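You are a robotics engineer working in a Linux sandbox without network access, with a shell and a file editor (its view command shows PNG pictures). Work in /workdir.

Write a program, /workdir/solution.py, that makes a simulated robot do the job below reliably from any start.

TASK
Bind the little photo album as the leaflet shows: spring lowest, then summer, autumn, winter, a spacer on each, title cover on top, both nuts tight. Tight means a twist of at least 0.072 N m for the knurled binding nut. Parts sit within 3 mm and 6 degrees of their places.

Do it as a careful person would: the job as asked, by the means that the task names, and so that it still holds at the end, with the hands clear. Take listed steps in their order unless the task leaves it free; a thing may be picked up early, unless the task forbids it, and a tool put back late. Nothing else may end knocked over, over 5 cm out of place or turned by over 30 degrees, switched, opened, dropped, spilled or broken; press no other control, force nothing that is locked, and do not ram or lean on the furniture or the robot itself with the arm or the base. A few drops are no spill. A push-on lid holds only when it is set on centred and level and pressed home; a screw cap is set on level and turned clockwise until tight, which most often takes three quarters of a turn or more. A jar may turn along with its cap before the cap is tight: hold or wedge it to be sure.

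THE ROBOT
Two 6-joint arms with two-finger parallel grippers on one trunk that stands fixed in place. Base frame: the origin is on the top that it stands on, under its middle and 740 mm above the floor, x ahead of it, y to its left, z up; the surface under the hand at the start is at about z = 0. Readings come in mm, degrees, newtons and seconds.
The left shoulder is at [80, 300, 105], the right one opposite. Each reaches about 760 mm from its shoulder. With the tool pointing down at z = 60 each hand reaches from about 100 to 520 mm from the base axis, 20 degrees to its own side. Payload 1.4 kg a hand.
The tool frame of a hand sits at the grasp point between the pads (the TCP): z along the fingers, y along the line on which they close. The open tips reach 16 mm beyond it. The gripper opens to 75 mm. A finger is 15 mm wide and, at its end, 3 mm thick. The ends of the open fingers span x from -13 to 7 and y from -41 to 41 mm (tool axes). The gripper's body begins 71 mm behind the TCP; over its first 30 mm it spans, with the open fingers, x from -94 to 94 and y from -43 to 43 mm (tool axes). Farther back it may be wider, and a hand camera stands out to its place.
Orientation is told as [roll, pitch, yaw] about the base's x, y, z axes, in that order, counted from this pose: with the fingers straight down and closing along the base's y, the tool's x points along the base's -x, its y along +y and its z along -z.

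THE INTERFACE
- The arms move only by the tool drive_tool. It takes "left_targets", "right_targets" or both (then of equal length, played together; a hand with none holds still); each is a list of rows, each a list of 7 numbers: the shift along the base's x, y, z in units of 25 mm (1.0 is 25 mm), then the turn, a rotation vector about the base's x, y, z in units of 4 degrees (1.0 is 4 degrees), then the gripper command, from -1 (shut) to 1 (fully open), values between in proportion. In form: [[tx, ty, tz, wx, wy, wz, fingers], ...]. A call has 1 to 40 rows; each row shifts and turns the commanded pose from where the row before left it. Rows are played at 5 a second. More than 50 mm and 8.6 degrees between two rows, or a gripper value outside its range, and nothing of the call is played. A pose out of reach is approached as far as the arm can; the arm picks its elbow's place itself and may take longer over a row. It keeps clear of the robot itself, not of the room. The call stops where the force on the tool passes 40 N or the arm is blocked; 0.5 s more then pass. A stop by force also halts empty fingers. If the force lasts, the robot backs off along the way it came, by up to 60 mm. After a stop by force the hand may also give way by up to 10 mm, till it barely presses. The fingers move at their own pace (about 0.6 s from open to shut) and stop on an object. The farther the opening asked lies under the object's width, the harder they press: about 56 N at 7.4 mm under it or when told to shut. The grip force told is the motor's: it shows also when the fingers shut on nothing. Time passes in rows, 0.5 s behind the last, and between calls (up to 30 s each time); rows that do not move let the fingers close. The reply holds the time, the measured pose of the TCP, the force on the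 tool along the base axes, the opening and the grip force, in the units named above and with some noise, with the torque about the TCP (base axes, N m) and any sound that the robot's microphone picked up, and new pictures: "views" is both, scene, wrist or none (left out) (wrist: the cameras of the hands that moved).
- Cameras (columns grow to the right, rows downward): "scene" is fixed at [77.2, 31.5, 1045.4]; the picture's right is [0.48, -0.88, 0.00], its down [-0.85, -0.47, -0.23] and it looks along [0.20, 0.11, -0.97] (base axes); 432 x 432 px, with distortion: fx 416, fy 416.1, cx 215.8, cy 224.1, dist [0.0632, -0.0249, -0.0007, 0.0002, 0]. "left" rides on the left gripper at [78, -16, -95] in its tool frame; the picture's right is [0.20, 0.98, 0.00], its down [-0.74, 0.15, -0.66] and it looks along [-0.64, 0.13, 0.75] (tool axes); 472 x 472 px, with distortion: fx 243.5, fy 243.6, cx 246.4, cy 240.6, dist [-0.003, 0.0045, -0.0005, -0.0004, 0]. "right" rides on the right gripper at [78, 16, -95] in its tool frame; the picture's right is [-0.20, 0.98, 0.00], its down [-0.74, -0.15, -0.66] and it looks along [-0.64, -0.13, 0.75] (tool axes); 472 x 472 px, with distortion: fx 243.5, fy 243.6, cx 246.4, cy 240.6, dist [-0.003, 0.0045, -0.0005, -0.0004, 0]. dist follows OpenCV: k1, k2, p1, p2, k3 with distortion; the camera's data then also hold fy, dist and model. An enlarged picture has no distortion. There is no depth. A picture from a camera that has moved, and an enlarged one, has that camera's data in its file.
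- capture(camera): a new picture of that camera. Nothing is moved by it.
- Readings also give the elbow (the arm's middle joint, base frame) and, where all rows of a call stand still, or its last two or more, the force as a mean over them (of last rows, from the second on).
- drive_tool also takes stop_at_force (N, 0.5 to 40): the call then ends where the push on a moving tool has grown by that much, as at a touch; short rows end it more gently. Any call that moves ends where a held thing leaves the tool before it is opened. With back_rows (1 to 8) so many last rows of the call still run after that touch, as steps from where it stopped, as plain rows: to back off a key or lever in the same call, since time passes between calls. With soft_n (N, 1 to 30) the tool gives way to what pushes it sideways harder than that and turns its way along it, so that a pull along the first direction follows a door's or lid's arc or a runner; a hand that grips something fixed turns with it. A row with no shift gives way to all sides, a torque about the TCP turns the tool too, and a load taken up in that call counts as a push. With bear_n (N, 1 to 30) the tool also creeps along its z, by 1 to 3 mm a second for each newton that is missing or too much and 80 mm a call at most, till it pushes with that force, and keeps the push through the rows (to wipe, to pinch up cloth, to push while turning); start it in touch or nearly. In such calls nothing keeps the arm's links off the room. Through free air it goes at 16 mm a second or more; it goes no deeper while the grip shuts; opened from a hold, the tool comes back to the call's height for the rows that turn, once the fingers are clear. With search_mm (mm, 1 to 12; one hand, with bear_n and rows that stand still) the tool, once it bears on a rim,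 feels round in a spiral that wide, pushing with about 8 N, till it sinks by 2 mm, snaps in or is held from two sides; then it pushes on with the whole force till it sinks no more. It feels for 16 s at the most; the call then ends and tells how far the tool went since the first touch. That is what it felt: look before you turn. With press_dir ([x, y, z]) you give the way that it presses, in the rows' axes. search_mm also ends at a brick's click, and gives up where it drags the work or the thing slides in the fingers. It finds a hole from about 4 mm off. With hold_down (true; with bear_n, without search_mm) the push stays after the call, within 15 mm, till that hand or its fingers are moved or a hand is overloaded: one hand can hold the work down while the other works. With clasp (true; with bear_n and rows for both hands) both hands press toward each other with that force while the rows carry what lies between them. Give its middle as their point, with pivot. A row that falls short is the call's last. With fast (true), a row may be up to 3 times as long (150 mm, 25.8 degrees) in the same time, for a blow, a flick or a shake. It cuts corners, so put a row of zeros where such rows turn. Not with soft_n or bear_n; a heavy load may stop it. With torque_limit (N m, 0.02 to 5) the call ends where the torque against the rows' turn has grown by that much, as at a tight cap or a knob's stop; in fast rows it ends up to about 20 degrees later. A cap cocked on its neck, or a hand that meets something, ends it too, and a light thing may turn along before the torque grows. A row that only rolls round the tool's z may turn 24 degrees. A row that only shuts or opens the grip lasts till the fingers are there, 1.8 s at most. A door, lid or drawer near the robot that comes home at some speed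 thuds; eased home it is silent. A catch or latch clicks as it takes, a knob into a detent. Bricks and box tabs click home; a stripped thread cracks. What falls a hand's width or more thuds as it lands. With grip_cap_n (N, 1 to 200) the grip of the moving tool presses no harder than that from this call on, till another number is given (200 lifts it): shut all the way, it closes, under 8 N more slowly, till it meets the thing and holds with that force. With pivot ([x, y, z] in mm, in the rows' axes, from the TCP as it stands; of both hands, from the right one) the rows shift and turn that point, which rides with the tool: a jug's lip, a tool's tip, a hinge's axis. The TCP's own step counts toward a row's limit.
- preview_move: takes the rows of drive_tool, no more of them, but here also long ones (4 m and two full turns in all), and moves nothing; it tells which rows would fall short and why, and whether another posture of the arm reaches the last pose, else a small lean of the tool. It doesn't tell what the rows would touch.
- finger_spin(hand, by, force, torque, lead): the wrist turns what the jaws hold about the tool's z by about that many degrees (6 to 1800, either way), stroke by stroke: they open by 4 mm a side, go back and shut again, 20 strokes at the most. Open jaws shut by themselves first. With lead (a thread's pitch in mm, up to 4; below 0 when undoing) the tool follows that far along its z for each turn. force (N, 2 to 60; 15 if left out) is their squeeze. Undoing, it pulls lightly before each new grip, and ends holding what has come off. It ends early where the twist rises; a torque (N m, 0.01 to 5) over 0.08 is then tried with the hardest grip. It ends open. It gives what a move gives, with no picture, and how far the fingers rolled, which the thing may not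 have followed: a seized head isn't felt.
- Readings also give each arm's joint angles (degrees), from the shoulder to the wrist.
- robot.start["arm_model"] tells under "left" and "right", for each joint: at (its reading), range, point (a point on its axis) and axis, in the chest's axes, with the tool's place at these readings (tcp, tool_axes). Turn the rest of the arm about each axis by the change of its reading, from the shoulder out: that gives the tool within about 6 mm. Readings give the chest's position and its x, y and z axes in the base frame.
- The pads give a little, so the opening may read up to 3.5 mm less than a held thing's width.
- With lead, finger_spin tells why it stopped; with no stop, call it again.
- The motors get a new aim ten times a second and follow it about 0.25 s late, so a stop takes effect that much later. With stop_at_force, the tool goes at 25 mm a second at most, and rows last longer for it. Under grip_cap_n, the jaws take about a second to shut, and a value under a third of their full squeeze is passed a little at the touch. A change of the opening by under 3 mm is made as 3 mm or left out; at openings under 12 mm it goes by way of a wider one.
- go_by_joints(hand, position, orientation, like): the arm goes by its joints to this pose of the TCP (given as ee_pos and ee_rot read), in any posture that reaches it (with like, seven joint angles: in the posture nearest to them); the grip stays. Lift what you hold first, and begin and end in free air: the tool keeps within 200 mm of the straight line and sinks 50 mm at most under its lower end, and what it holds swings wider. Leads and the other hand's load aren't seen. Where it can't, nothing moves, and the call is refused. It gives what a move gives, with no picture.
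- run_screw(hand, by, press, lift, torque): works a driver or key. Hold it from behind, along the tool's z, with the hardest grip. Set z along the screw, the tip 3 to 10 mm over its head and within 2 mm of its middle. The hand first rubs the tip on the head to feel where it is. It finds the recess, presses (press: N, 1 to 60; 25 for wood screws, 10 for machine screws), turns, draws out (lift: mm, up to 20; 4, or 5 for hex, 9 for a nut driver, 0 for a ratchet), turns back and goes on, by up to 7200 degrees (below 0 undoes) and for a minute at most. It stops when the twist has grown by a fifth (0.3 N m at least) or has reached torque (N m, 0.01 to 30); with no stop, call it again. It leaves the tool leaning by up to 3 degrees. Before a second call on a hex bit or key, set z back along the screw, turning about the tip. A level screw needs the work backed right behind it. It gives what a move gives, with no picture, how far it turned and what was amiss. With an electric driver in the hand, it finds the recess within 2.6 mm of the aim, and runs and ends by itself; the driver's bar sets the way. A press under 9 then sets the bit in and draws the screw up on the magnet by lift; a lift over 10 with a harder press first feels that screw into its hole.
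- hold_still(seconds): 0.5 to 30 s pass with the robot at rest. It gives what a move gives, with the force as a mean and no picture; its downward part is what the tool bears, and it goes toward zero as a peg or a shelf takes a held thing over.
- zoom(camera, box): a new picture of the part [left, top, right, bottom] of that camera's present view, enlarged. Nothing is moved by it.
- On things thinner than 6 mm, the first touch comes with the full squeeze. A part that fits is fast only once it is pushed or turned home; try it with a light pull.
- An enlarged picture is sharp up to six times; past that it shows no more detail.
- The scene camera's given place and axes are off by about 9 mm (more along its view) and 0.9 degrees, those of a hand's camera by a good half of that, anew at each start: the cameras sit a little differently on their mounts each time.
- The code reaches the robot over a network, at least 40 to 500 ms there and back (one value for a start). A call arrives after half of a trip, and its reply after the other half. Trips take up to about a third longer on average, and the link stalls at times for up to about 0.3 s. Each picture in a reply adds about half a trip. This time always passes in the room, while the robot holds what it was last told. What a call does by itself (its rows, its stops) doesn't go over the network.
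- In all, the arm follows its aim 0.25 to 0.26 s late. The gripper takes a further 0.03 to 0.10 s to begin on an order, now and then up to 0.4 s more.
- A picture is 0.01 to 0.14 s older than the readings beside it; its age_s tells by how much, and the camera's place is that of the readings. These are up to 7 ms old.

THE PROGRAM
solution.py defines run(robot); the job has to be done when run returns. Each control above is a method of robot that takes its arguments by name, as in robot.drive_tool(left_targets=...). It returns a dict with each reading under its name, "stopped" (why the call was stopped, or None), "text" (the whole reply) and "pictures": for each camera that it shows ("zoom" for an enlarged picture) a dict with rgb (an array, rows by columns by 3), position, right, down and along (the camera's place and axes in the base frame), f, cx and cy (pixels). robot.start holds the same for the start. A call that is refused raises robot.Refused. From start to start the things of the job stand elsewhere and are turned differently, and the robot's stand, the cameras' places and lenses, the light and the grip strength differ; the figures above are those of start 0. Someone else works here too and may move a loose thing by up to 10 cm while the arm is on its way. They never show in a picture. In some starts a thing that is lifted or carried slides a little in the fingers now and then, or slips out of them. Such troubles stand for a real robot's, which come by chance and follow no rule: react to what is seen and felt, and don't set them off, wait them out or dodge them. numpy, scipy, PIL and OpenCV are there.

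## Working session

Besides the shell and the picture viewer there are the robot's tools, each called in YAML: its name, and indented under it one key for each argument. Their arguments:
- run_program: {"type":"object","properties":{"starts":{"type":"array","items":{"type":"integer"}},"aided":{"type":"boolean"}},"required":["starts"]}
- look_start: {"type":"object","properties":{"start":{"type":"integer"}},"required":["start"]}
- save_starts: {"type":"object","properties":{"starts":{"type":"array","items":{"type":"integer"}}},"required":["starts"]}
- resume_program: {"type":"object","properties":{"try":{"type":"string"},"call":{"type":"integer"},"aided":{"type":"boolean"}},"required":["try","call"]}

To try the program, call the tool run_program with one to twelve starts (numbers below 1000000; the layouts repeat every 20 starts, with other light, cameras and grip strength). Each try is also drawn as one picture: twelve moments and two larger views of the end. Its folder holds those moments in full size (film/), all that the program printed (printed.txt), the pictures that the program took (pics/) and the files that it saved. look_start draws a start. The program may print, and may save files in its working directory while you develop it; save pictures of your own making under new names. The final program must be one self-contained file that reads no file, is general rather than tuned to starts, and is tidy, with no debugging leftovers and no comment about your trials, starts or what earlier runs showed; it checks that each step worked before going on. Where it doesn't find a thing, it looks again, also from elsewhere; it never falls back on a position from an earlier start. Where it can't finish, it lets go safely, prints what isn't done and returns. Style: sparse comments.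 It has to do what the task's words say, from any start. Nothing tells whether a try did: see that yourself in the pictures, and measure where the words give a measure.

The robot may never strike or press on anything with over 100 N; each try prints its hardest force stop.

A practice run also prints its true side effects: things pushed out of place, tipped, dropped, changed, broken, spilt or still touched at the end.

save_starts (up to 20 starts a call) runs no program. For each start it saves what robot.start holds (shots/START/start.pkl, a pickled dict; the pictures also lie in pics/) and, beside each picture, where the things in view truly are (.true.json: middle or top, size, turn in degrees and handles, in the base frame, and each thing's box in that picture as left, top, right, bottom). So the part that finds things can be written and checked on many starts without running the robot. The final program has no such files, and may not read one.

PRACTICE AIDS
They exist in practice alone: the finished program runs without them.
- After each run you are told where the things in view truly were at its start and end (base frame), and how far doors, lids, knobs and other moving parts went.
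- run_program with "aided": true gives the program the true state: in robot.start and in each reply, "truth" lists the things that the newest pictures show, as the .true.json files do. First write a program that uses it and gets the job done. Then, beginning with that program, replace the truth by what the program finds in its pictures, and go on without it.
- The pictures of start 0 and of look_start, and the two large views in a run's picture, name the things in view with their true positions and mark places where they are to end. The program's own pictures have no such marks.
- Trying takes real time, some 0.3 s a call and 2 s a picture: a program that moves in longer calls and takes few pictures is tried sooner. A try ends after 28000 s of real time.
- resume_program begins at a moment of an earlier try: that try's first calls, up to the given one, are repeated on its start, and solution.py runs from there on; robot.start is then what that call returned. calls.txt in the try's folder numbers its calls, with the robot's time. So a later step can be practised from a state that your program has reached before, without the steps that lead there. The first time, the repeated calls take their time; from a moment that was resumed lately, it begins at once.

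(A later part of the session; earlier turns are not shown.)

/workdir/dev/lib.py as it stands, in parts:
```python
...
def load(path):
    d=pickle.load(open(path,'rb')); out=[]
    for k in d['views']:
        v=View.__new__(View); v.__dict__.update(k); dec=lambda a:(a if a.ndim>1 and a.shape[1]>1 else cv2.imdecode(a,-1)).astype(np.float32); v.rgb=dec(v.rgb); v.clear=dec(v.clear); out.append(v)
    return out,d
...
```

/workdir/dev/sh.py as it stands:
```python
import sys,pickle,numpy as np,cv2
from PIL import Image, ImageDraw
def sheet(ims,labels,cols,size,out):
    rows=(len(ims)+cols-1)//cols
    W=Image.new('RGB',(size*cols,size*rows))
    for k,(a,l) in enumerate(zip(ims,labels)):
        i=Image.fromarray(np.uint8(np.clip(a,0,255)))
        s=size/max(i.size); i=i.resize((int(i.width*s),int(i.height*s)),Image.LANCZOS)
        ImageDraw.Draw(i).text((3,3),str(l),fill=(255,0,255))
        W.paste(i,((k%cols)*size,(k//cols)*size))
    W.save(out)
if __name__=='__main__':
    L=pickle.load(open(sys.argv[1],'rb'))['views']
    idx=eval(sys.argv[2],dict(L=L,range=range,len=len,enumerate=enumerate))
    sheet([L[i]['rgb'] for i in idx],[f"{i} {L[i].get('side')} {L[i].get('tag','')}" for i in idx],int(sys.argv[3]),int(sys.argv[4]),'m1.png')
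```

run_program:
  starts: [20,21,22,23,24,26,27,29,30,31,34,35]

```text
start 20: the program ran to its end; ended at 2264 s after 949 calls; force stops 0; side effects: none; picture: runs/030_start20/film.png
truly, at the start (base frame, mm): green album page middle [319.0, -167.0, 20.0], turned -92.0 degrees; spacer strip middle [417.0, 200.0, 19.0], turned -90.0 degrees; yellow album page middle [459.0, 411.0, 20.0], turned -83.0 degrees; spacer strip middle [417.0, 142.0, 19.0], turned -90.0 degrees; orange album page middle [406.0, -171.0, 20.0], turned -92.0 degrees; spacer strip middle [417.0, 84.0, 19.0], turned -90.0 degrees; blue album page middle [373.0, 401.0, 20.0], turned -83.0 degrees; spacer strip middle [417.0, 26.0, 19.0], turned -90.0 degrees; title cover middle [287.0, 391.0, 19.0], turned -83.0 degrees; knurled binding nut middle [232.0, -114.0, 15.0], turned 55.0 degrees; knurled binding nut middle [218.0, -219.0, 15.0], turned 35.0 degrees; blue craft board middle [319.0, -167.0, 9.0], turned -92.0 degrees; blue craft board middle [373.0, 401.0, 9.0], turned -83.0 degrees; blue craft board middle [342.0, 113.0, 9.0], turned -90.0 degrees; back cover middle [302.0, 113.0, 26.0], turned -90.0 degrees; leaflet middle [606.0, 106.0, 133.0], turned -90.0 degrees
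truly, at the end (base frame, mm): green album page middle [303.0, 113.0, 16.0], turned -90.0 degrees; spacer strip middle [303.0, 176.0, 16.0], turned -90.0 degrees; yellow album page middle [303.0, 113.0, 21.0], turned -90.0 degrees; spacer strip middle [303.0, 176.0, 21.0], turned -90.0 degrees; orange album page middle [303.0, 113.0, 26.0], turned -91.0 degrees; spacer strip middle [303.0, 176.0, 25.0], turned -91.0 degrees; blue album page middle [302.0, 113.0, 31.0], turned -91.0 degrees; spacer strip middle [303.0, 176.0, 30.0], turned -91.0 degrees; title cover middle [302.0, 114.0, 35.0], turned -91.0 degrees; knurled binding nut middle [322.0, 176.0, 41.0], turned 77.0 degrees; knurled binding nut middle [284.0, 177.0, 41.0], turned 156.0 degrees; blue craft board middle [373.0, 401.0, 9.0], turned -83.0 degrees; blue craft board middle [319.0, -167.0, 9.0], turned -92.0 degrees; back cover middle [301.0, 113.0, 27.0], turned -92.0 degrees; blue craft board middle [343.0, 114.0, 9.0], turned -90.0 degrees
The album is bound and both nuts are tight.

start 21: the simulator could not run this start; take another

start 22: the program ran to its end; ended at 104 s after 52 calls; force stops 0; side effects: none; picture: runs/030_start22/film.png
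truly, at the start (base frame, mm): green album page middle [341.0, -417.0, 20.0], turned -92.0 degrees; spacer strip middle [417.0, -83.0, 19.0], turned -90.0 degrees; yellow album page middle [411.0, 123.0, 20.0], turned -86.0 degrees; spacer strip middle [417.0, -141.0, 19.0], turned -90.0 degrees; orange album page middle [428.0, -421.0, 20.0], turned -92.0 degrees; spacer strip middle [417.0, -199.0, 19.0], turned -90.0 degrees; blue album page middle [324.0, 117.0, 20.0], turned -86.0 degrees; spacer strip middle [417.0, -257.0, 19.0], turned -90.0 degrees; title cover middle [238.0, 111.0, 19.0], turned -86.0 degrees; knurled binding nut middle [288.0, -513.0, 6.0], turned -5.0 degrees; knurled binding nut middle [257.0, -469.0, 15.0], turned -58.0 degrees; blue craft board middle [324.0, 117.0, 9.0], turned -86.0 degrees; blue craft board middle [341.0, -417.0, 9.0], turned -92.0 degrees; blue craft board middle [342.0, -170.0, 9.0], turned -90.0 degrees; back cover middle [302.0, -170.0, 26.0], turned -90.0 degrees; leaflet middle [607.0, -170.0, 133.0], turned -90.0 degrees
truly, at the end (base frame, mm): green album page middle [341.0, -417.0, 20.0], turned -92.0 degrees; spacer strip middle [417.0, -83.0, 19.0], turned -90.0 degrees; yellow album page middle [411.0, 123.0, 20.0], turned -86.0 degrees; spacer strip middle [417.0, -141.0, 19.0], turned -90.0 degrees; orange album page middle [428.0, -421.0, 20.0], turned -92.0 degrees; spacer strip middle [417.0, -199.0, 19.0], turned -90.0 degrees; blue album page middle [324.0, 117.0, 20.0], turned -86.0 degrees; spacer strip middle [417.0, -257.0, 19.0], turned -90.0 degrees; title cover middle [238.0, 111.0, 19.0], turned -86.0 degrees; knurled binding nut middle [288.0, -513.0, 6.0], turned -5.0 degrees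; knurled binding nut middle [257.0, -469.0, 15.0], turned -58.0 degrees; blue craft board middle [341.0, -417.0, 9.0], turned -92.0 degrees; blue craft board middle [324.0, 117.0, 9.0], turned -86.0 degrees; back cover middle [302.0, -170.0, 26.0], turned -90.0 degrees; blue craft board middle [342.0, -170.0, 9.0], turned -90.0 degrees
Not done: calibration, layer 1 (spring), layer 2 (spacer), layer 3 (summer), layer 4 (spacer), layer 5 (autumn), layer 6 (spacer), layer 7 (winter), layer 8 (spacer), layer 9 (title), nut 1, nut 2, last check - the right arm could not be calibrated

start 23: the program ran to its end; ended at 1971 s after 887 calls; force stops 0; side effects: none; picture: runs/030_start23/film.png
truly, at the start (base frame, mm): green album page middle [342.0, -415.0, 20.0], turned -90.0 degrees; spacer strip middle [417.0, -83.0, 19.0], turned -90.0 degrees; yellow album page middle [447.0, 130.0, 20.0], turned -80.0 degrees; spacer strip middle [417.0, -141.0, 19.0], turned -90.0 degrees; orange album page middle [429.0, -415.0, 20.0], turned -90.0 degrees; spacer strip middle [417.0, -199.0, 19.0], turned -90.0 degrees; blue album page middle [361.0, 115.0, 20.0], turned -80.0 degrees; spacer strip middle [417.0, -257.0, 19.0], turned -90.0 degrees; title cover middle [275.0, 100.0, 19.0], turned -80.0 degrees; blue craft board middle [361.0, 115.0, 9.0], turned -80.0 degrees; blue craft board middle [342.0, -415.0, 9.0], turned -90.0 degrees; blue craft board middle [342.0, -170.0, 9.0], turned -90.0 degrees; back cover middle [302.0, -170.0, 26.0], turned -90.0 degrees; leaflet middle [607.0, -170.0, 133.0], turned -90.0 degrees
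truly, at the end (base frame, mm): green album page middle [302.0, -169.0, 14.0], turned -90.0 degrees; spacer strip middle [302.0, -106.0, 15.0], turned -90.0 degrees; yellow album page middle [302.0, -169.0, 19.0], turned -90.0 degrees; spacer strip middle [302.0, -106.0, 20.0], turned -90.0 degrees; orange album page middle [302.0, -169.0, 24.0], turned -91.0 degrees; spacer strip middle [302.0, -106.0, 25.0], turned -91.0 degrees; blue album page middle [301.0, -169.0, 29.0], turned -90.0 degrees; spacer strip middle [302.0, -106.0, 30.0], turned -90.0 degrees; title cover middle [301.0, -168.0, 33.0], turned -91.0 degrees; knurled binding nut middle [321.0, -106.0, 40.0], turned -95.0 degrees; knurled binding nut middle [283.0, -106.0, 41.0], turned 23.0 degrees; blue craft board middle [342.0, -415.0, 9.0], turned -90.0 degrees; blue craft board middle [361.0, 115.0, 9.0], turned -80.0 degrees; back cover middle [302.0, -169.0, 26.0], turned -90.0 degrees; blue craft board middle [342.0, -169.0, 9.0], turned -90.0 degrees
The album is bound and both nuts are tight.

start 24: the simulator could not run this start; take another

start 26: the simulator could not run this start; take another

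start 27: the program ran to its end; ended at 1806 s after 732 calls; force stops 0; side effects: none; picture: runs/030_start27/film.png
truly, at the start (base frame, mm): green album page middle [323.0, -344.0, 20.0], turned -88.0 degrees; spacer strip middle [417.0, -12.0, 19.0], turned -90.0 degrees; yellow album page middle [430.0, 168.0, 20.0], turned -83.0 degrees; spacer strip middle [417.0, -70.0, 19.0], turned -90.0 degrees; orange album page middle [410.0, -341.0, 20.0], turned -88.0 degrees; spacer strip middle [417.0, -128.0, 19.0], turned -90.0 degrees; blue album page middle [344.0, 158.0, 20.0], turned -83.0 degrees; spacer strip middle [417.0, -186.0, 19.0], turned -90.0 degrees; title cover middle [258.0, 148.0, 19.0], turned -83.0 degrees; knurled binding nut middle [227.0, -302.0, 15.0], turned -54.0 degrees; blue craft board middle [344.0, 158.0, 9.0], turned -83.0 degrees; blue craft board middle [323.0, -344.0, 9.0], turned -88.0 degrees; blue craft board middle [342.0, -99.0, 9.0], turned -90.0 degrees; back cover middle [302.0, -99.0, 26.0], turned -90.0 degrees; leaflet middle [607.0, -99.0, 133.0], turned -90.0 degrees
truly, at the end (base frame, mm): green album page middle [300.0, -99.0, 16.0], turned -92.0 degrees; spacer strip middle [302.0, -36.0, 16.0], turned -92.0 degrees; yellow album page middle [299.0, -99.0, 21.0], turned -92.0 degrees; spacer strip middle [302.0, -36.0, 21.0], turned -92.0 degrees; spacer strip middle [303.0, -36.0, 25.0], turned -92.0 degrees; blue album page middle [300.0, -98.0, 31.0], turned -92.0 degrees; spacer strip middle [303.0, -36.0, 30.0], turned -92.0 degrees; title cover middle [300.0, -98.0, 35.0], turned -92.0 degrees; knurled binding nut middle [284.0, -35.0, 41.0], turned 102.0 degrees; knurled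 binding nut middle [321.0, -36.0, 41.0], turned 19.0 degrees; blue craft board middle [323.0, -344.0, 9.0], turned -88.0 degrees; blue craft board middle [344.0, 158.0, 9.0], turned -83.0 degrees; back cover middle [301.0, -99.0, 27.0], turned -92.0 degrees; blue craft board middle [342.0, -98.0, 9.0], turned -90.0 degrees
The album is bound and both nuts are tight.

start 29: the simulator could not run this start; take another

start 30: the program ran to its end; ended at 103 s after 52 calls; force stops 0; side effects: none; picture: runs/030_start30/film.png
truly, at the start (base frame, mm): green album page middle [325.0, -411.0, 20.0], turned -94.0 degrees; spacer strip middle [417.0, -83.0, 19.0], turned -90.0 degrees; yellow album page middle [411.0, 106.0, 20.0], turned -92.0 degrees; spacer strip middle [417.0, -141.0, 19.0], turned -90.0 degrees; orange album page middle [412.0, -417.0, 20.0], turned -94.0 degrees; spacer strip middle [417.0, -199.0, 19.0], turned -90.0 degrees; blue album page middle [324.0, 108.0, 20.0], turned -92.0 degrees; spacer strip middle [417.0, -257.0, 19.0], turned -90.0 degrees; title cover middle [237.0, 110.0, 19.0], turned -92.0 degrees; knurled binding nut middle [238.0, -439.0, 15.0], turned -94.0 degrees; blue craft board middle [324.0, 108.0, 9.0], turned -92.0 degrees; blue craft board middle [325.0, -411.0, 9.0], turned -94.0 degrees; blue craft board middle [342.0, -170.0, 9.0], turned -90.0 degrees; back cover middle [302.0, -170.0, 26.0], turned -90.0 degrees; leaflet middle [607.0, -170.0, 133.0], turned -90.0 degrees
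truly, at the end (base frame, mm): green album page middle [325.0, -411.0, 20.0], turned -94.0 degrees; spacer strip middle [417.0, -83.0, 19.0], turned -90.0 degrees; yellow album page middle [411.0, 106.0, 20.0], turned -92.0 degrees; spacer strip middle [417.0, -141.0, 19.0], turned -90.0 degrees; orange album page middle [412.0, -417.0, 20.0], turned -94.0 degrees; spacer strip middle [417.0, -199.0, 19.0], turned -90.0 degrees; blue album page middle [324.0, 108.0, 20.0], turned -92.0 degrees; spacer strip middle [417.0, -257.0, 19.0], turned -90.0 degrees; knurled binding nut middle [216.0, -479.0, 15.0], turned 44.0 degrees; knurled binding nut middle [238.0, -439.0, 15.0], turned -94.0 degrees; blue craft board middle [325.0, -411.0, 9.0], turned -94.0 degrees; blue craft board middle [324.0, 108.0, 9.0], turned -92.0 degrees; back cover middle [302.0, -170.0, 26.0], turned -90.0 degrees; blue craft board middle [342.0, -170.0, 9.0], turned -90.0 degrees
Not done: calibration, layer 1 (spring), layer 2 (spacer), layer 3 (summer), layer 4 (spacer), layer 5 (autumn), layer 6 (spacer), layer 7 (winter), layer 8 (spacer), layer 9 (title), nut 1, nut 2, last check - the right arm could not be calibrated

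start 31: the simulator could not run this start; take another

start 34: the simulator could not run this start; take another

start 35: the program did not end by itself; ended at 700 s after 427 calls; force stops 0; side effects: book nut is still touched; picture: runs/030_start35/film.png
truly, at the start (base frame, mm): green album page middle [306.0, -406.0, 20.0], turned -95.0 degrees; spacer strip middle [417.0, -83.0, 19.0], turned -90.0 degrees; yellow album page middle [403.0, 79.0, 20.0], turned -90.0 degrees; spacer strip middle [417.0, -141.0, 19.0], turned -90.0 degrees; orange album page middle [392.0, -413.0, 20.0], turned -95.0 degrees; spacer strip middle [417.0, -199.0, 19.0], turned -90.0 degrees; blue album page middle [316.0, 79.0, 20.0], turned -90.0 degrees; spacer strip middle [417.0, -257.0, 19.0], turned -90.0 degrees; title cover middle [229.0, 79.0, 19.0], turned -90.0 degrees; knurled binding nut middle [211.0, -347.0, 15.0], turned -116.0 degrees; knurled binding nut middle [258.0, -501.0, 6.0], turned -61.0 degrees; blue craft board middle [342.0, -170.0, 9.0], turned -90.0 degrees; blue craft board middle [306.0, -406.0, 9.0], turned -95.0 degrees; back cover middle [302.0, -170.0, 26.0], turned -90.0 degrees; blue craft board middle [316.0, 79.0, 9.0], turned -90.0 degrees; leaflet middle [607.0, -170.0, 133.0], turned -90.0 degrees
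truly, at the end (base frame, mm): green album page middle [302.0, -170.0, 14.0], turned -90.0 degrees; spacer strip middle [301.0, -107.0, 15.0], turned -91.0 degrees; yellow album page middle [302.0, -169.0, 19.0], turned -90.0 degrees; spacer strip middle [302.0, -107.0, 20.0], turned -90.0 degrees; orange album page middle [301.0, -170.0, 24.0], turned -90.0 degrees; spacer strip middle [301.0, -107.0, 25.0], turned -90.0 degrees; blue album page middle [302.0, -169.0, 29.0], turned -90.0 degrees; spacer strip middle [302.0, -106.0, 30.0], turned -90.0 degrees; title cover middle [302.0, -170.0, 33.0], turned -90.0 degrees; knurled binding nut middle [211.0, -347.0, 15.0], turned -115.0 degrees; knurled binding nut middle [273.0, -559.0, 81.0], turned -62.0 degrees; blue craft board middle [306.0, -406.0, 9.0], turned -95.0 degrees; blue craft board middle [316.0, 79.0, 9.0], turned -90.0 degrees; back cover middle [302.0, -170.0, 26.0], turned -90.0 degrees; blue craft board middle [342.0, -170.0, 9.0], turned -90.0 degrees
```

```bash
cd /workdir; ls -la --time-style=full-iso runs/030_*/solution.py runs/030_*/trace.txt runs/030_*/film.png | cut -c24-; for s in 22 35; do echo == $s; tail -22 runs/030_start$s/trace.txt | cut -c1-190; cat runs/030_start$s/printed.txt | tail -8; done; tail -3 runs/030_start35/calls.txt; ls runs/030_start21; tail -3 runs/030_start21/*.txt
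```

```text
t  998780 1970-01-01 00:00:00.000000000 +0000 runs/030_start20/film.png
t   84095 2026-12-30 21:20:31.732105387 +0000 runs/030_start20/solution.py
t   55443 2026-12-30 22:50:47.282117832 +0000 runs/030_start20/trace.txt
t   84095 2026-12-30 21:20:20.772023658 +0000 runs/030_start21/solution.py
t   17024 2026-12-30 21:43:15.945946953 +0000 runs/030_start21/trace.txt
t 1126880 1970-01-01 00:00:00.000000000 +0000 runs/030_start22/film.png
t   84095 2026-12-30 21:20:31.886962438 +0000 runs/030_start22/solution.py
t    2258 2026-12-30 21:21:39.337892264 +0000 runs/030_start22/trace.txt
t 1175047 1970-01-01 00:00:00.000000000 +0000 runs/030_start23/film.png
t   84095 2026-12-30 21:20:11.076405583 +0000 runs/030_start23/solution.py
t   50954 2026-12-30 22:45:09.290103576 +0000 runs/030_start23/trace.txt
t   84095 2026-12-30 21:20:11.186677082 +0000 runs/030_start24/solution.py
t   15648 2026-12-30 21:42:53.505946007 +0000 runs/030_start24/trace.txt
t   84095 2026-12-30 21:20:20.645253127 +0000 runs/030_start26/solution.py
t   10149 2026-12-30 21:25:44.139869878 +0000 runs/030_start26/trace.txt
t 1151643 1970-01-01 00:00:00.000000000 +0000 runs/030_start27/film.png
t   84095 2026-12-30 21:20:30.696234676 +0000 runs/030_start27/solution.py
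t   42396 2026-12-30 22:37:00.106082943 +0000 runs/030_start27/trace.txt
t   84095 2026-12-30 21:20:11.082779798 +0000 runs/030_start29/solution.py
t   13791 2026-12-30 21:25:45.721902656 +0000 runs/030_start29/trace.txt
t 1110456 1970-01-01 00:00:00.000000000 +0000 runs/030_start30/film.png
t   84095 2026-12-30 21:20:20.067879244 +0000 runs/030_start30/solution.py
t    2250 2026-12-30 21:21:26.265891713 +0000 runs/030_start30/trace.txt
t   84095 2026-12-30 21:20:11.264343147 +0000 runs/030_start31/solution.py
t   39178 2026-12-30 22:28:42.826061968 +0000 runs/030_start31/trace.txt
t   84095 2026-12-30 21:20:30.803979153 +0000 runs/030_start34/solution.py
t   30692 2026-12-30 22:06:47.030006470 +0000 runs/030_start34/trace.txt
t 1159151 1970-01-01 00:00:00.000000000 +0000 runs/030_start35/film.png
t   84095 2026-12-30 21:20:20.160021970 +0000 runs/030_start35/solution.py
t   24414 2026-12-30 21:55:08.777977019 +0000 runs/030_start35/trace.txt
== 22
tips left [-2.31 -2.44  3.26] [ 0.01 -0.06 -0.01  0.07] [ 85.42 195.5  364.78 244.25]
   detour [ 44.  35.  26.  19.  11.   5.  -1.  -6. -10. -13. -15. -16. -16. -15. -13. -10.  -7.  -3.   2.   7.  12.  18.  24.  31.]
jig match 5.98 [ 311.7 -107.3    9. ] -0.0 ([137, 226], [115, 146], 0.99, 0.08)
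sight 14 right ([137, 226], [115, 146], 0.99, 0.08) [ 5.37 13.14 -4.06 -0.38 -0.82 -0.92]
sight 15 right ([234, 231], [44, 125], 0.98, 0.08) [ 0.63 -5.59  0.41  0.75  0.12 -0.09]
sight 17 right ([267, 242], [101, 130], 0.99, 0.08) [ 0.49  5.88 -0.24 -0.03 -0.02  0.28]
sight 19 right ([242, 231], [111, 75], 0.98, 0.08) [ 0.67  1.77  1.93  0.18 -0.03  0.32]
sight 21 right ([273, 274], [96, 114], 0.99, 0.07) [ 0.2  -0.02  0.01  0.23 -0.16 -0.18]
sight 23 right ([220, 217], [98, 70], 0.98, 0.08) [ 0.35  0.33 -0.34 -0.04  0.07 -0.15]
sight 25 right ([231, 281], [111, 143], 0.98, 0.08) [-0.73  0.44  0.04  0.    0.04  0.17]
tips right [ 2.64 -2.91 19.17] [ -5.95 -32.46   5.54  30.2 ] [101.31 235.75 349.41 125.5 ]
Traceback (most recent call last):
  File "solution.py", line 1699, in run
    step()
    ~~~~^^
  File "solution.py", line 1019, in prepare
    self.calibrate(arm)
    ~~~~~~~~~~~~~~^^^^^
  File "solution.py", line 1014, in calibrate
    raise Failed(f"the {arm.side} arm could not be calibrated")
<run_path>.Failed: the right arm could not be calibrated

Not done: calibration, layer 1 (spring), layer 2 (spacer), layer 3 (summer), layer 4 (spacer), layer 5 (autumn), layer 6 (spacer), layer 7 (winter), layer 8 (spacer), layer 9 (title), nut 1, nut 2, last check - the right arm could not be calibrated
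== 35
inspect 176 [(33, 52), (17, 20), (16, 16)] [ -43.97 -398.31    5.34] 0.75 [np.float64(0.0), (0.76, 'S'), (0.75, 'S'), (0.51, 153)]
   top 1.0 0.0 0.0 [-0.02  0.01  1.  ]
plan nut right 2 2 -88 0 [ 0.01 -0.02 -1.    0.    0.   -2.5 ] True 0
   nut 177 None [0. 0. 0.] 0.0
LOST nut [ 272.35 -494.76    5.34]
   nuts 178 [array([ -31., -453.,   12.])]
inspect 179 [(43, 53), (18, 20), (13, 17)] [ -30.48 -456.78    7.82] 0.84 [np.float64(0.0), (0.83, 'S'), (0.83, 'S'), (0.45, 138)]
   top 1.2 0.0 0.0 [0.02 0.01 1.  ]
plan nut right 0 0 -48 0 [-0.01  0.02 -1.    0.    0.   -2.5 ] True 0
   nut 180 [(38, 52), (17, 20), (13, 16)] [0.02 1.09 0.84] 0.78
      settle [-0.77 -1.41 16.61] [-0.09 -0.16 -0.19]
      settle [-0.21 -2.38  3.57] [-0.04  0.02 -0.13]
      settle [-0.41 -0.48  0.05] [ 0.03  0.07 -0.13]
   nut 181 [(39, 52), (20, 20), (15, 16)] [0.99 1.19 0.37] 1.0 0.85
   grip error [ -0.68  -1.88 -13.93] [0.   0.12 0.14]
      settle [-0.95 -1.76 13.93] [ 0.08  0.08 -0.14]
      settle [-0.81 -0.22  3.48] [-0.05  0.   -0.03]
      settle [-0.42 -0.18  0.05] [ 0.1   0.13 -0.13]
   nut 182 [(45, 52), (20, 20), (15, 16)] [-0.3  -0.42 -0.33] 1.2 0.92
   grip error [ 0.07  0.18 -0.76] [0.05 0.11 0.13]
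   width 13.0 11.7
   in hand 183 [(17, 17), (20, 19), (9, 7)] [-0.   -0.01 -1.   -0.36 -0.14 -2.68] 1.06
425 697.2 s drive_tool
426 697.5 s zoom
427 700.0 s drive_tool
pics
printed.txt
solution.py
state_0.pkl
state_123.pkl
state_161.pkl
state_200.pkl
state_236.pkl
state_271.pkl
state_49.pkl
state_87.pkl
trace.txttail: option used in invalid context -- 3
```

```bash
free -m; cat /sys/fs/cgroup/memory.events /sys/fs/cgroup/memory.max /sys/fs/cgroup/memory.peak 2>/dev/null; dmesg 2>/dev/null | grep -i "kill\|oom" | tail -8; cd /workdir; for s in 21 24 26 29 31 34; do echo $s $(grep STATE runs/030_start$s/trace.txt | tail -1) $(cat runs/030_start$s/printed.txt | tail -2 | cut -c1-200); done; ps aux --sort=-rss | head -4 | cut -c1-200; grep -n "^tips" runs/030_*/trace.txt | cut -c1-170
```

```text
               total        used        free      shared  buff/cache   available
Mem:            3984         354        3541          13         316        3630
Swap:              0           0           0
21 STATE 271 7
24 STATE 181 4
26 STATE 160 4
29 STATE 213 5
31 STATE 500 11
34 STATE 380 10
USER       PID %CPU %MEM    VSZ   RSS TTY      STAT START   TIME COMMAND
root         1  0.2  0.3  65672 13632 ?        S<Ll 07:37   2:31 /process_api --firecracker-init --addr 0.0.0.0:2024 --max-ws-buffer-size 32768 --block-local-connections --log-vsock-port 5002 --contro
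agent    21352  0.0  0.1   7112  4220 ?        R    22:52   0:00 ps aux --sort=-rss
runs/030_start20/trace.txt:10:tips left [-0.1   4.02 -1.01] [ 0.17 -0.98 -0.18  1.06] [106.26 204.   392.56 250.75]
runs/030_start20/trace.txt:20:tips right [ 3.85  3.66 -3.39] [-0.12 -0.67  0.11  0.61] [100.   240.75 400.31 186.5 ]
runs/030_start21/trace.txt:13:tips left [ 4.64 -2.45 -5.86] [ 0.01 -0.05 -0.01  0.06] [ 77.55 192.   380.65 244.5 ]
runs/030_start21/trace.txt:24:tips right [-4.77  3.8   5.95] [ 0.14  0.79 -0.13 -0.74] [118.46 243.25 390.98 198.  ]
runs/030_start22/trace.txt:13:tips left [-2.31 -2.44  3.26] [ 0.01 -0.06 -0.01  0.07] [ 85.42 195.5  364.78 244.25]
runs/030_start22/trace.txt:23:tips right [ 2.64 -2.91 19.17] [ -5.95 -32.46   5.54  30.2 ] [101.31 235.75 349.41 125.5 ]
runs/030_start23/trace.txt:13:tips left [ 4.54  5.89 -6.29] [ 0.06 -0.36 -0.07  0.39] [109.79 199.5  410.82 251.25]
runs/030_start23/trace.txt:23:tips right [-5.65 -3.38  7.73] [-0.17 -0.97  0.16  0.9 ] [ 97.6  249.25 362.81 201.75]
runs/030_start24/trace.txt:10:tips left [-5.29  2.84  4.67] [-0.01  0.04  0.01 -0.04] [105.3  206.75 377.07 252.75]
runs/030_start24/trace.txt:21:tips right [-3.65  0.8   1.84] [-0.28 -1.64  0.26  1.52] [104.07 254.75 382.74 203.25]
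runs/030_start26/trace.txt:10:tips left [ 2.91 -2.46 -2.98] [-0.13  0.77  0.15 -0.84] [ 81.31 190.   376.85 243.  ]
runs/030_start26/trace.txt:19:tips right [ 2.84 -2.75 -2.92] [ 0.01  0.05 -0.01 -0.04] [ 80.62 247.   372.64 196.25]
runs/030_start27/trace.txt:13:tips left [-0.89 -6.5   0.97] [-0.08  0.49  0.09 -0.53] [ 66.58 192.25 353.99 243.25]
runs/030_start27/trace.txt:24:tips right [ 0.57  5.54 -1.64] [-0.16 -0.94  0.15  0.87] [112.41 246.   405.43 193.75]
runs/030_start29/trace.txt:13:tips left [ 5.16 -2.46 -2.46] [-0.14  0.78  0.15 -0.84] [ 80.63 182.5  377.36 236.75]
runs/030_start29/trace.txt:23:tips right [ 0.12 -1.87  7.37] [-0.16 -0.88  0.14  0.82] [ 95.47 232.75 367.11 183.25]
runs/030_start30/trace.txt:13:tips left [ 8.08 -2.83 -0.45] [-0.07  0.42  0.08 -0.45] [ 82.05 168.25 379.38 222.25]
runs/030_start30/trace.txt:23:tips right [ 3.27 -1.44 14.15] [ -5.37 -28.98   4.99  26.9 ] [101.88 238.25 357.73 133.  ]
runs/030_start31/trace.txt:10:tips left [-0.21 -2.51 -7.92] [ 0.01 -0.06 -0.01  0.06] [ 75.15 212.75 374.35 262.75]
runs/030_start31/trace.txt:22:tips right [-1.17  1.99 -0.67] [ 0.03  0.17 -0.03 -0.16] [104.52 250.   389.44 201.75]
runs/030_start34/trace.txt:13:tips left [-1.38 -1.34  6.24] [-0.17  0.97  0.18 -1.05] [ 93.05 188.25 367.06 238.25]
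runs/030_start34/trace.txt:23:tips right [2.54 1.12 0.96] [ 0.    0.01 -0.   -0.01] [ 96.57 237.5  384.06 187.  ]
runs/030_start35/trace.txt:13:tips left [-0.44  3.3   6.05] [-0.06  0.33  0.06 -0.36] [108.87 188.75 383.44 238.25]
runs/030_start35/trace.txt:23:tips right [ 4.12 -0.5   1.76] [-0.35 -1.98  0.32  1.83] [ 88.57 232.   376.81 177.5 ]
```

```bash
cd /workdir; for s in 20 27 23; do echo == $s; awk '/STATE .* 12/{f=1} f' runs/030_start$s/trace.txt | grep -v "settle\|step" | cut -c1-170; done; ls -la --time-style=+%H:%M runs/030_start20/state* | awk '{print $6,$7}' | sed 's/runs.*state_//' | sort | tr '\n' ' '; grep -h "LOST\|THROUGH\|UNREACH\|blocked" runs/030_*/trace.txt | cut -c1-60 | head -40; cd dev; python3 - <<'E'
from lib import *
V,d=load('../runs/030_start22/log.pkl')
idx=[v.n for v in V if v.side=='right' and v.zoom>1]
ims=[255*(V[i].rgb/255)**.7 for i in idx]
ims.append(255*(np.max([V[i].rgb for i in idx],0)/255)**.7)
sheet(ims,idx+['max'],4,360,'m1.png')
E
```

```text
== 20
STATE 922 12
   jig 306 ([291, 280], [87, 86], 0.99, 0.08) [-1.84  0.88  0.5   0.14  0.26 -0.3 ]
   seated 307 ([0.91, 0.68], 0.06) [-0.19 -0.45  0.46 -0.9  -0.06 -0.53]
   height 1.6403481227939594
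   jig 308 ([294, 283], [90, 90], 0.97, 0.07) [-1.28  2.09  0.58  0.16  0.25 -0.05]
   seated 309 ([0.91, 0.71], 0.09) [-0.09 -0.5   0.42 -0.94  0.06 -0.54]
   height 1.655648622005586
== 27
STATE 703 12
   jig 252 ([249, 226], [88, 52], 0.97, 0.1) [ 0.18 -1.23  1.02 -0.14  0.08 -0.26]
   seated 253 ([0.91, 0.76], 0.09) [-0.72 -0.    0.26 -1.02 -0.07 -1.92]
   height 1.5997692064504037
   jig 254 ([257, 233], [89, 49], 0.98, 0.09) [-0.99  0.08  1.05 -0.11  0.06  0.03]
   seated 255 ([0.86, 0.69], 0.09) [-0.71 -0.03  0.41 -0.88  0.09 -1.93]
   height 1.5606451486261719
   detour [114. 116. 116. 117. 118. 118. 119. 120. 121. 120. 109.  98.  88.  78.  69.  60.  51.  43.  36.  28.  22.  16.  10.   6.   1.  -2.  -5.  -6.  -7.  -7.  -6.  -4.
  38.  46.]
== 23
STATE 877 12
   jig 303 ([256, 243], [95, 37], 1.0, 0.06) [-0.59 -1.34  1.04 -0.05  0.08 -0.17]
   seated 304 ([0.93, 0.83], 0.06) [-0.39  1.03  0.14  0.23 -0.13 -0.45]
   height -0.16858635297166558
   detour [106. 107. 108. 109. 110. 111. 112. 114. 104.  94.  84.  74.  65.  57.  49.  41.  34.  28.  22.  17.  12.   8.   4.   1.  -1.  -3.  -3.  -3.  -2.  -1.   2.   5.
21:20 0.pkl 21:21 45.pkl 21:23 90.pkl 21:24 132.pkl 21:25 170.pkl 21:41 213.pkl 21:42 254.pkl 21:51 294.pkl 21:52 327.pkl 21:54 365.pkl 21:58 406.pkl 22:38 715.pkl 22:50 922.pkl LOST at post [236.88  11.04  77.44]
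LOST nut [ 205.16 -213.4    13.67]
THROUGH
LOST spacer [299.32 235.35  38.17]
LOST autumn [ 397.59 -285.41   35.29]
LOST nut [ 272.35 -494.76    5.34]
```

View /workdir/dev/m1.png

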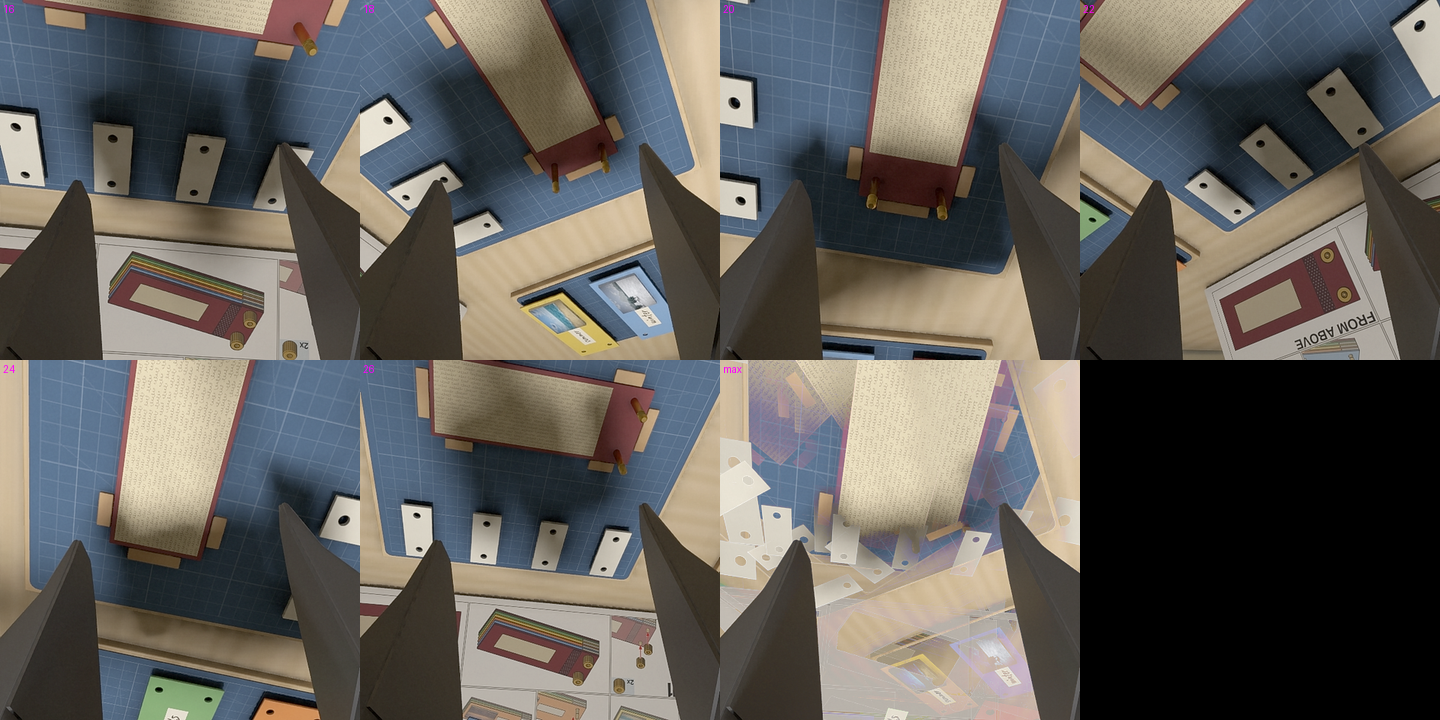

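```bash
cd /workdir; for s in 030_start20 030_start27 029_start5; do echo == $s; grep -B1 "   thread\|^TURN\|   seat \|STATE.* 1[01]$" runs/$s/trace.txt | grep "   nut\|thread\|TURN\|   seat \|STATE.* 1[01]$" | awk '/   nut/{t=$(NF-1);next} /thread/{gsub(/[\[\]]/," "); printf "[%s %s z%s t%s]", $2,$3,$4,t; next} /TURN/{gsub(/[\[\]]/," "); printf " T%s:%s F(%s %s %s)\n",$2,$4,$5,$6,$7; next} {print}' | cut -c1-100 | paste - - ; done
```

```text
== 030_start20
STATE 406 10	[0.89 -0.33 z37.99 t0.2][0.93 -0.25 z37.86 t0.2][0.2 0.05 z49.79 t0.0]   seat [ 1.32 -0.12 47.84] 5.
   seat [ 0.3  -0.02 46.06] 8.650224253382206	   seat [ 0.63 -0.15 44.43] 8.650224253382206
[0.39 0.43 z45.12 t0.5] T0:170 F(1. -1.8 0.9)	[0.38 0.31 z44.92 t0.5] T1:170 F(0.7 -0.9 0.6)
[0.38 0.41 z44.41 t0.5] T2:171 F(0.7 -1.6 1.3)	[0.37 0.34 z44.06 t0.5] T3:171 F(0.5 -0.8 1.4)
[0.35 0.43 z43.53 t0.4] T4:170 F(0.7 -1.3 -0.4)	[0.38 0.36 z43.31 t0.3] T5:170 F(1.5 -1.7 0.8)
[0.05 0.51 z42.68 t0.4] T6:171 F(1.3 -1.2 2.3)	[0.21 0.38 z42.49 t0.3] T7:171 F(0.8 -0.8 2.5)
[0.16 0.54 z41.86 t0.3] T8:171 F(1.3 -1.7 0.1)	[0.38 0.48 z41.56 t0.3] T9:170 F(1.7 -1. 0.4)
[0.24 -0.18 z41.71 t1.0] T10:171 F(0.4 -1.2 0.7)	[0.29 -0.44 z41.39 t1.2] T11:-15 F(0.9 -1.5 0.4)
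[-0.17 -0.38 z41.36 t1.2] T12:-18 F(1.9 0.9 0.1)	[0.25 -0.26 z41.26 t1.1]STATE 715 11
   seat [-0.01  0.   46.05] 5.08212766470831	   seat [ 0.36 -0.11 44.5 ] 5.08212766470831
[0.12 0.42 z44.93 t0.5] T0:171 F(0.9 -1.3 1.3)	[-0.49 0.4 z44.82 t0.4] T1:170 F(0.8 -0.7 0.3)
[-0.34 0.42 z44.34 t0.4] T2:170 F(1.5 -1.4 1.5)	[-0.24 0.44 z43.95 t0.5] T3:171 F(0.9 -0.2 0.3)
[-0.26 0.47 z43.49 t0.4] T4:171 F(-1.6 0.9 -0.3)	[-0.29 0.46 z43.11 t0.3] T5:171 F(1.4 -1.4 0.4)
[-0.33 0.43 z42.73 t0.3] T6:171 F(0. -1.3 1.9)	[-0.38 0.57 z42.17 t0.3] T7:170 F(0.7 -1.5 2.)
[-0.08 1.09 z42.51 t1.1] T8:171 F(0.7 0.1 1.5)	[0.26 1.06 z42.46 t1.0] T9:171 F(1.5 -1.9 1.7)
[0.11 0.23 z42.9 t2.4] T10:171 F(1.5 -1. 0.1)	[0.42 0.6 z42.01 t2.0] T11:-24 F(0.6 -0.3 -0.6)
[0.17 0.31 z41.27 t2.0] T12:-28 F(0.6 -0.2 0.8)	[0.29 -0.3 z40.9 t1.8]
== 030_start27
STATE 403 10	   seat [-0.07 -0.06 45.14] 7.048290518599416
   seat [ 0.3   0.2  45.63] 7.048290518599416	[-0. 0.08 z44.68 t0.8] T0:170 F(0.1 0.6 0.)
[-0.19 0.44 z44.64 t0.7] T1:171 F(0.3 -0.1 -1.4)	[-0.05 0.33 z44.04 t0.8] T2:171 F(0.6 0.5 -0.7)
[-0.55 0.33 z44. t0.8] T3:171 F(0.7 0.5 0.2)	[-0.59 0.36 z43.58 t0.6] T4:170 F(0.7 0.9 0.1)
[-0.52 0.37 z43.19 t0.6] T5:170 F(0.6 1.2 -0.4)	[-0.5 0.35 z42.69 t0.6] T6:171 F(2.5 1.5 -0.9)
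[0.05 -0.06 z42.27 t0.6] T7:171 F(1.2 1.5 -0.5)	[-0.07 0.28 z41.5 t0.6] T8:171 F(0.3 1.8 0.1)
[-0.12 0.4 z41.17 t0.6] T9:171 F(1.4 1.2 0.7)	[0.04 0.49 z40.71 t0.4] T10:-141 F(-0.8 -1.2 -0.5)
[0.05 -0.26 z40.28 t0.5] T11:-8 F(0.7 0.7 0.2)	[0.1 0.34 z40.62 t0.5]STATE 544 11
   seat [ 0.34  0.36 45.46] 9.87105914130656	   seat [ 0.61  0.48 45.  ] 9.87105914130656
[-0.12 0.24 z44.78 t0.4] T0:170 F(0.7 1.1 -1.5)	[-0.64 0.31 z44.64 t0.5] T1:171 F(2.1 2.3 1.)
[-0.41 0.37 z44.31 t0.4] T2:171 F(1.2 0.4 -0.2)	[-0.58 0.4 z43.84 t0.4] T3:170 F(0.4 1.6 0.2)
[-0.51 0.33 z43.37 t0.5] T4:170 F(1.6 0.8 -0.1)	[-0.02 0.42 z42.92 t0.3] T5:171 F(1.3 1.5 0.1)
[-0.26 0.98 z43.38 t1.1] T6:170 F(1.1 0.8 0.5)	[0.49 1.12 z42.72 t1.0] T7:171 F(1.2 0.1 -0.1)
[0.29 1.15 z42.14 t1.3] T8:170 F(0.9 1.5 0.)	[0.62 1.02 z42.05 t1.2] T9:170 F(1.1 1.3 -0.7)
[0.4 1.15 z41.34 t1.0] T10:-155 F(-0.8 -0.1 0.2)	[0.18 0.63 z40.78 t1.3] T11:-22 F(0.1 0.5 0.)
[-0.15 0.14 z40.79 t1.4]	
== 029_start5
   seat [ 1.4   1.04 47.47] 6.826013844228427	   seat [ 0.26  0.19 45.19] 8.124686344867584
   seat [ 0.57  0.3  45.58] 8.124686344867584	[0.2 0.19 z44.74 t0.9] T0:170 F(0.8 1.1 1.5)
[-0.18 0.51 z44.63 t1.0] T1:171 F(1.6 1.3 0.1)	[-0.52 0.36 z44.51 t0.9] T2:171 F(0.8 1.1 1.8)
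[0. 0.58 z43.92 t1.0] T3:170 F(0.6 0.6 0.9)	[-0.53 0.36 z43.68 t1.0] T4:170 F(1.2 1.2 -0.2)
[-0.65 0.49 z43.12 t0.9] T5:170 F(2. -0.3 -0.7)	[-0.58 0.37 z42.77 t0.8] T6:171 F(1.6 1.5 -0.4)
[1.23 0.5 z42.08 t1.4] T7:171 F(0.9 0.5 0.8)	[0.02 0.43 z41.74 t0.4] T8:170 F(1.3 1.1 0.1)
[0.08 0.37 z41.24 t0.7] T9:171 F(1.3 1.3 0.6)	[-0.61 0.3 z41.08 t0.6] T10:-146 F(-1.3 -0.9 -0.3)
[-0.17 -0.07 z40.34 t0.6] T11:-12 F(0.8 0.7 0.9)	[0.11 -0.12 z40.34 t0.6]   seat [ 0.24  0.21 39.77] 8.92069155320742
   seat [-0.15 -0.13 44.91] 10.338432840450281	   seat [ 0.16  0.1  45.75] 10.338432840450281
[-0.32 -0.28 z44.53 t0.7] T0:171 F(1.2 0.6 0.5)	[-0.53 0.09 z44.56 t0.7] T1:171 F(1.8 0.4 0.1)
[-0.36 0.03 z44.67 t0.2] T2:170 F(1. 0.6 0.1)	[-0.15 0.37 z43.87 t0.5] T3:171 F(1.5 0.9 2.)
[-0.34 0.45 z43.42 t0.6] T4:170 F(0.1 -0.4 0.8)	[-0.39 0.97 z43.69 t1.0] T5:171 F(2.3 0.2 0.2)
[0. 0.82 z43.71 t0.9] T6:171 F(0.6 0.1 0.5)	[-0.03 0.99 z43.13 t0.8] T7:171 F(0.8 0.4 0.5)
[-0.18 1.05 z42.38 t1.2] T8:170 F(2.5 1.9 -0.5)	[0.65 0.95 z42.33 t1.0] T9:171 F(-0.5 -0.4 -0.2)
[0.37 1.11 z41.5 t1.3] T10:-171 F(-1.3 -0.6 0.3)	[0.09 -0.02 z40.56 t1.2] T11:-25 F(0.6 1.4 0.3)
[-0.11 -0.59 z40.12 t1.2]	
```

```bash
cd /workdir; grep -l "LOST at post" runs/030_*/trace.txt; grep -v "settle\|   step" runs/030_start20/trace.txt | grep -B14 -A22 "LOST at post" | cut -c1-170; for k in "LOST spacer" "LOST autumn"; do f=$(grep -l "$k" runs/030_*/trace.txt); echo $f; grep -v "settle\|   step" $f | grep -B7 -A12 "$k" | cut -c1-150; done
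```

```text
runs/030_start20/trace.txt
inspect 171 [(36, 52), (20, 20), (12, 16)] [ -56.55 -168.18   13.61] 0.8 [np.float64(1.0), (0.81, 'S'), (0.81, 'S'), (0.48, 92)]
   top 4.0 0.3333333333333333 0.3333333333333333 [-0. -0.  1.]
plan nut left 0 1 -58 0 [-0.  -0.  -1.   0.   0.  -2.5] True 0
   detour [ 45.  35.  26.  17.   9.   2.  -4.  -8. -10. -11.  -9.  -7.  -2.   3.   9.  15.  22.  30.  37.  45.  53.  61.  69.  78.  86.  95. 104. 114. 119. 117. 116. 114.
   nut 172 [(47, 53), (20, 20), (16, 17)] [-0.18 -1.23  1.76] 0.93
   nut 173 [(47, 53), (20, 20), (16, 17)] [-0.69 -0.58  0.44] 0.7 0.93
   grip error [  1.23   0.04 -12.82] [0.07 0.42 0.08]
   nut 174 [(45, 53), (20, 20), (17, 17)] [-0.13 -0.49  0.04] 0.6 0.92
   grip error [ 1.5  -0.14  0.19] [0.1  0.09 0.03]
   nut 175 [(47, 53), (20, 20), (16, 17)] [-0.2   0.28 -0.24] 0.5 0.93
   grip error [-0.04 -0.43  0.82] [0.09 0.14 0.1 ]
   width 12.7 14.8
   in hand 176 [(18, 16), (16, 15), (8, 8)] [-0.   -0.   -1.    0.13  0.47 -3.54] 1.01
stopped stopped in row 5 (left hand): the held thing left the tool; the commanded pose is now the measured one 0.0
LOST at post [236.88  11.04  77.44]
   jig 177 ([214, 199], [77, 25], 0.97, 0.07) [ 0.24  0.6  -0.21  0.13 -0.02  0.14]
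   nut 178 [(6, 52), (5, 20), (2, 16)] [ 0.88 -0.34 -5.01] 0.2 0.15
   thread [ 0.89 -0.33 37.99] [-1.75  0.61 25.16] [ 0.24  0.6  -0.21  0.13 -0.02  0.14]
   nut 179 [(7, 52), (4, 20), (2, 16)] [ 0.92 -0.27 -2.64] 0.2 0.15
   thread [ 0.93 -0.25 37.86] [-1.81  0.65 25.3 ] [ 0.24  0.6  -0.21  0.13 -0.02  0.14]
   nut 180 [(7, 52), (2, 20), (2, 16)] [0.2  0.04 4.29] 0.0 0.13
   thread [ 0.2   0.05 49.79] [-1.09  0.35 13.37] [ 0.24  0.6  -0.21  0.13 -0.02  0.14]
   nuts 181 [array([ -61., -166.,   12.]), array([ -81., -411.,   12.])]
inspect 182 [(51, 52), (14, 20), (15, 18)] [ -63.77 -162.45   16.21] 0.88 [np.float64(0.89), (0.89, 144), (0.88, 144), (0.57, 58)]
   top 0.86 1.0 0.1111111111111111 [-0.81  0.58 -0.01]
plan nut left 37 38 -36 30 [ 0.87  0.   -0.49  0.    0.   -2.5 ] False 0
   nut 183 [(50, 53), (16, 20), (9, 17)] [-0.45 -0.71  0.49] 0.85
   nut 184 [(45, 52), (16, 20), (14, 16)] [0.18 0.21 0.09] 90.7 0.84
   grip error [  0.83  -0.29 -13.91] [-0.    0.05  0.23]
   nut 185 [(40, 52), (18, 20), (16, 16)] [ 0.29 -0.33 -0.29] 90.7 0.84
   grip error [1.24 0.01 0.39] [0.1  0.12 0.13]
   nut 186 [(42, 52), (19, 20), (16, 16)] [-0.75 -0.14  0.2 ] 90.8 0.87
   grip error [0.7  0.17 0.73] [ 0.04 -0.06 -0.14]
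   width 12.4 16.2
   in hand 187 [(17, 16), (20, 16), (6, 6)] [ 0.87  0.   -0.49 -0.77  0.31 -2.74] 1.1
   in hand 188 [(17, 15), (20, 16), (5, 6)] [ 0.87 -0.   -0.49 -1.09  0.38 -2.34] 1.08
inspect 189 [(36, 52), (20, 20), (13, 16)] [ -60.33 -169.41   14.8 ] 0.8 [np.float64(1.0), (0.8, 'S'), (0.79, 'S'), (0.47, 64)]
runs/030_start24/trace.txt
   offset [ 2.13 -0.68 44.19 -1.08  0.42 -0.23] [ 1.  -0.2  2.9]
   in hand 116 ([0.94, 1.0], 0.14) [-0.02  0.04 -0.04 -0.04 -0.12 -0.09]
   jig 117 ([176, 174], [62, 39], 1.0, 0.06) [-0.16  0.34  0.06  0.01  0.04  0.02]
   offset [ 2.03 -0.63 44.28 -1.15 -0.13 -0.31] [1.5 0.  3.3]
   in hand 118 ([0.98, 1.0], 0.13) [ 0.05 -0.07  0.09  0.12  0.24  0.16]
   jig 119 ([177, 176], [63, 33], 1.0, 0.06) [-0.3   0.02 -0.16  0.04  0.04 -0.01]
   offset [ 1.98 -0.64 44.52 -1.39 -0.39 -0.03] [1.5 0.8 4.8]
LOST spacer [299.32 235.35  38.17]
runs/030_start27/trace.txt
   refit 86 ([1.0, 0.95, 0.84], 0.12) [-0.8  -0.55  0.13  0.01 -1.24  0.41]
   refit 87 ([0.98, 0.95, 0.96], 0.16) [-0.42  0.35  0.51  0.25 -0.58  0.03]
   grip error [-0.6  -1.35  9.67 -0.5   1.37 -0.03]
   refit 88 ([1.0, 1.0, 0.92], 0.14) [ 0.5   0.37  0.07 -0.28  0.02 -0.07]
   grip error [-0.23 -1.37 -0.6   0.13  0.1   0.26]
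   width 55.6 16.1
stopped stopped in row 6 (right hand): the held thing left the tool; the commanded pose is now the measured one 35.9
LOST autumn [ 397.59 -285.41   35.29]
   found spacer 89 [ 116.67 -151.34   18.3    -0.28    1.03    0.12] 3.07 ([1.0, 1.0, 0.96], 0.1)
   found spacer 89 [117.53 -92.36  17.18  -0.65   0.65   0.25] 3.07 ([1.0, 1.0, 0.97], 0.18)
   found autumn 89 [ 105.58 -244.84   17.37   -0.46    1.29    1.67] 3.19 ([1.0, 1.0, 0.93], 0.1)
plan autumn right (90, 0, 0, np.float64(13.753397606816847))
   refit 90 ([1.0, 0.99, 0.76], 0.08) [-1.11  0.63  0.78 -0.07 -1.01  0.31]
   refit 91 ([1.0, 1.0, 0.95], 0.1) [-0.53  0.95  0.56  0.22 -0.52  0.09]
   grip error [ 0.78 -0.29  9.48 -0.39  0.61  0.03]
   refit 92 ([0.98, 0.97, 0.97], 0.12) [ 0.28 -1.63  0.13 -0.14  0.09 -0.28]
   grip error [ 0.1   0.2   1.    0.23 -0.46  0.41]
   refit 93 ([0.97, 0.95, 0.95], 0.11) [ 0.05  0.03  0.07  0.04  0.13 -0.01]
   grip error [-0.52 -1.19 -0.45  0.06  0.17 -0.17]
   width 55.6 15.8
```

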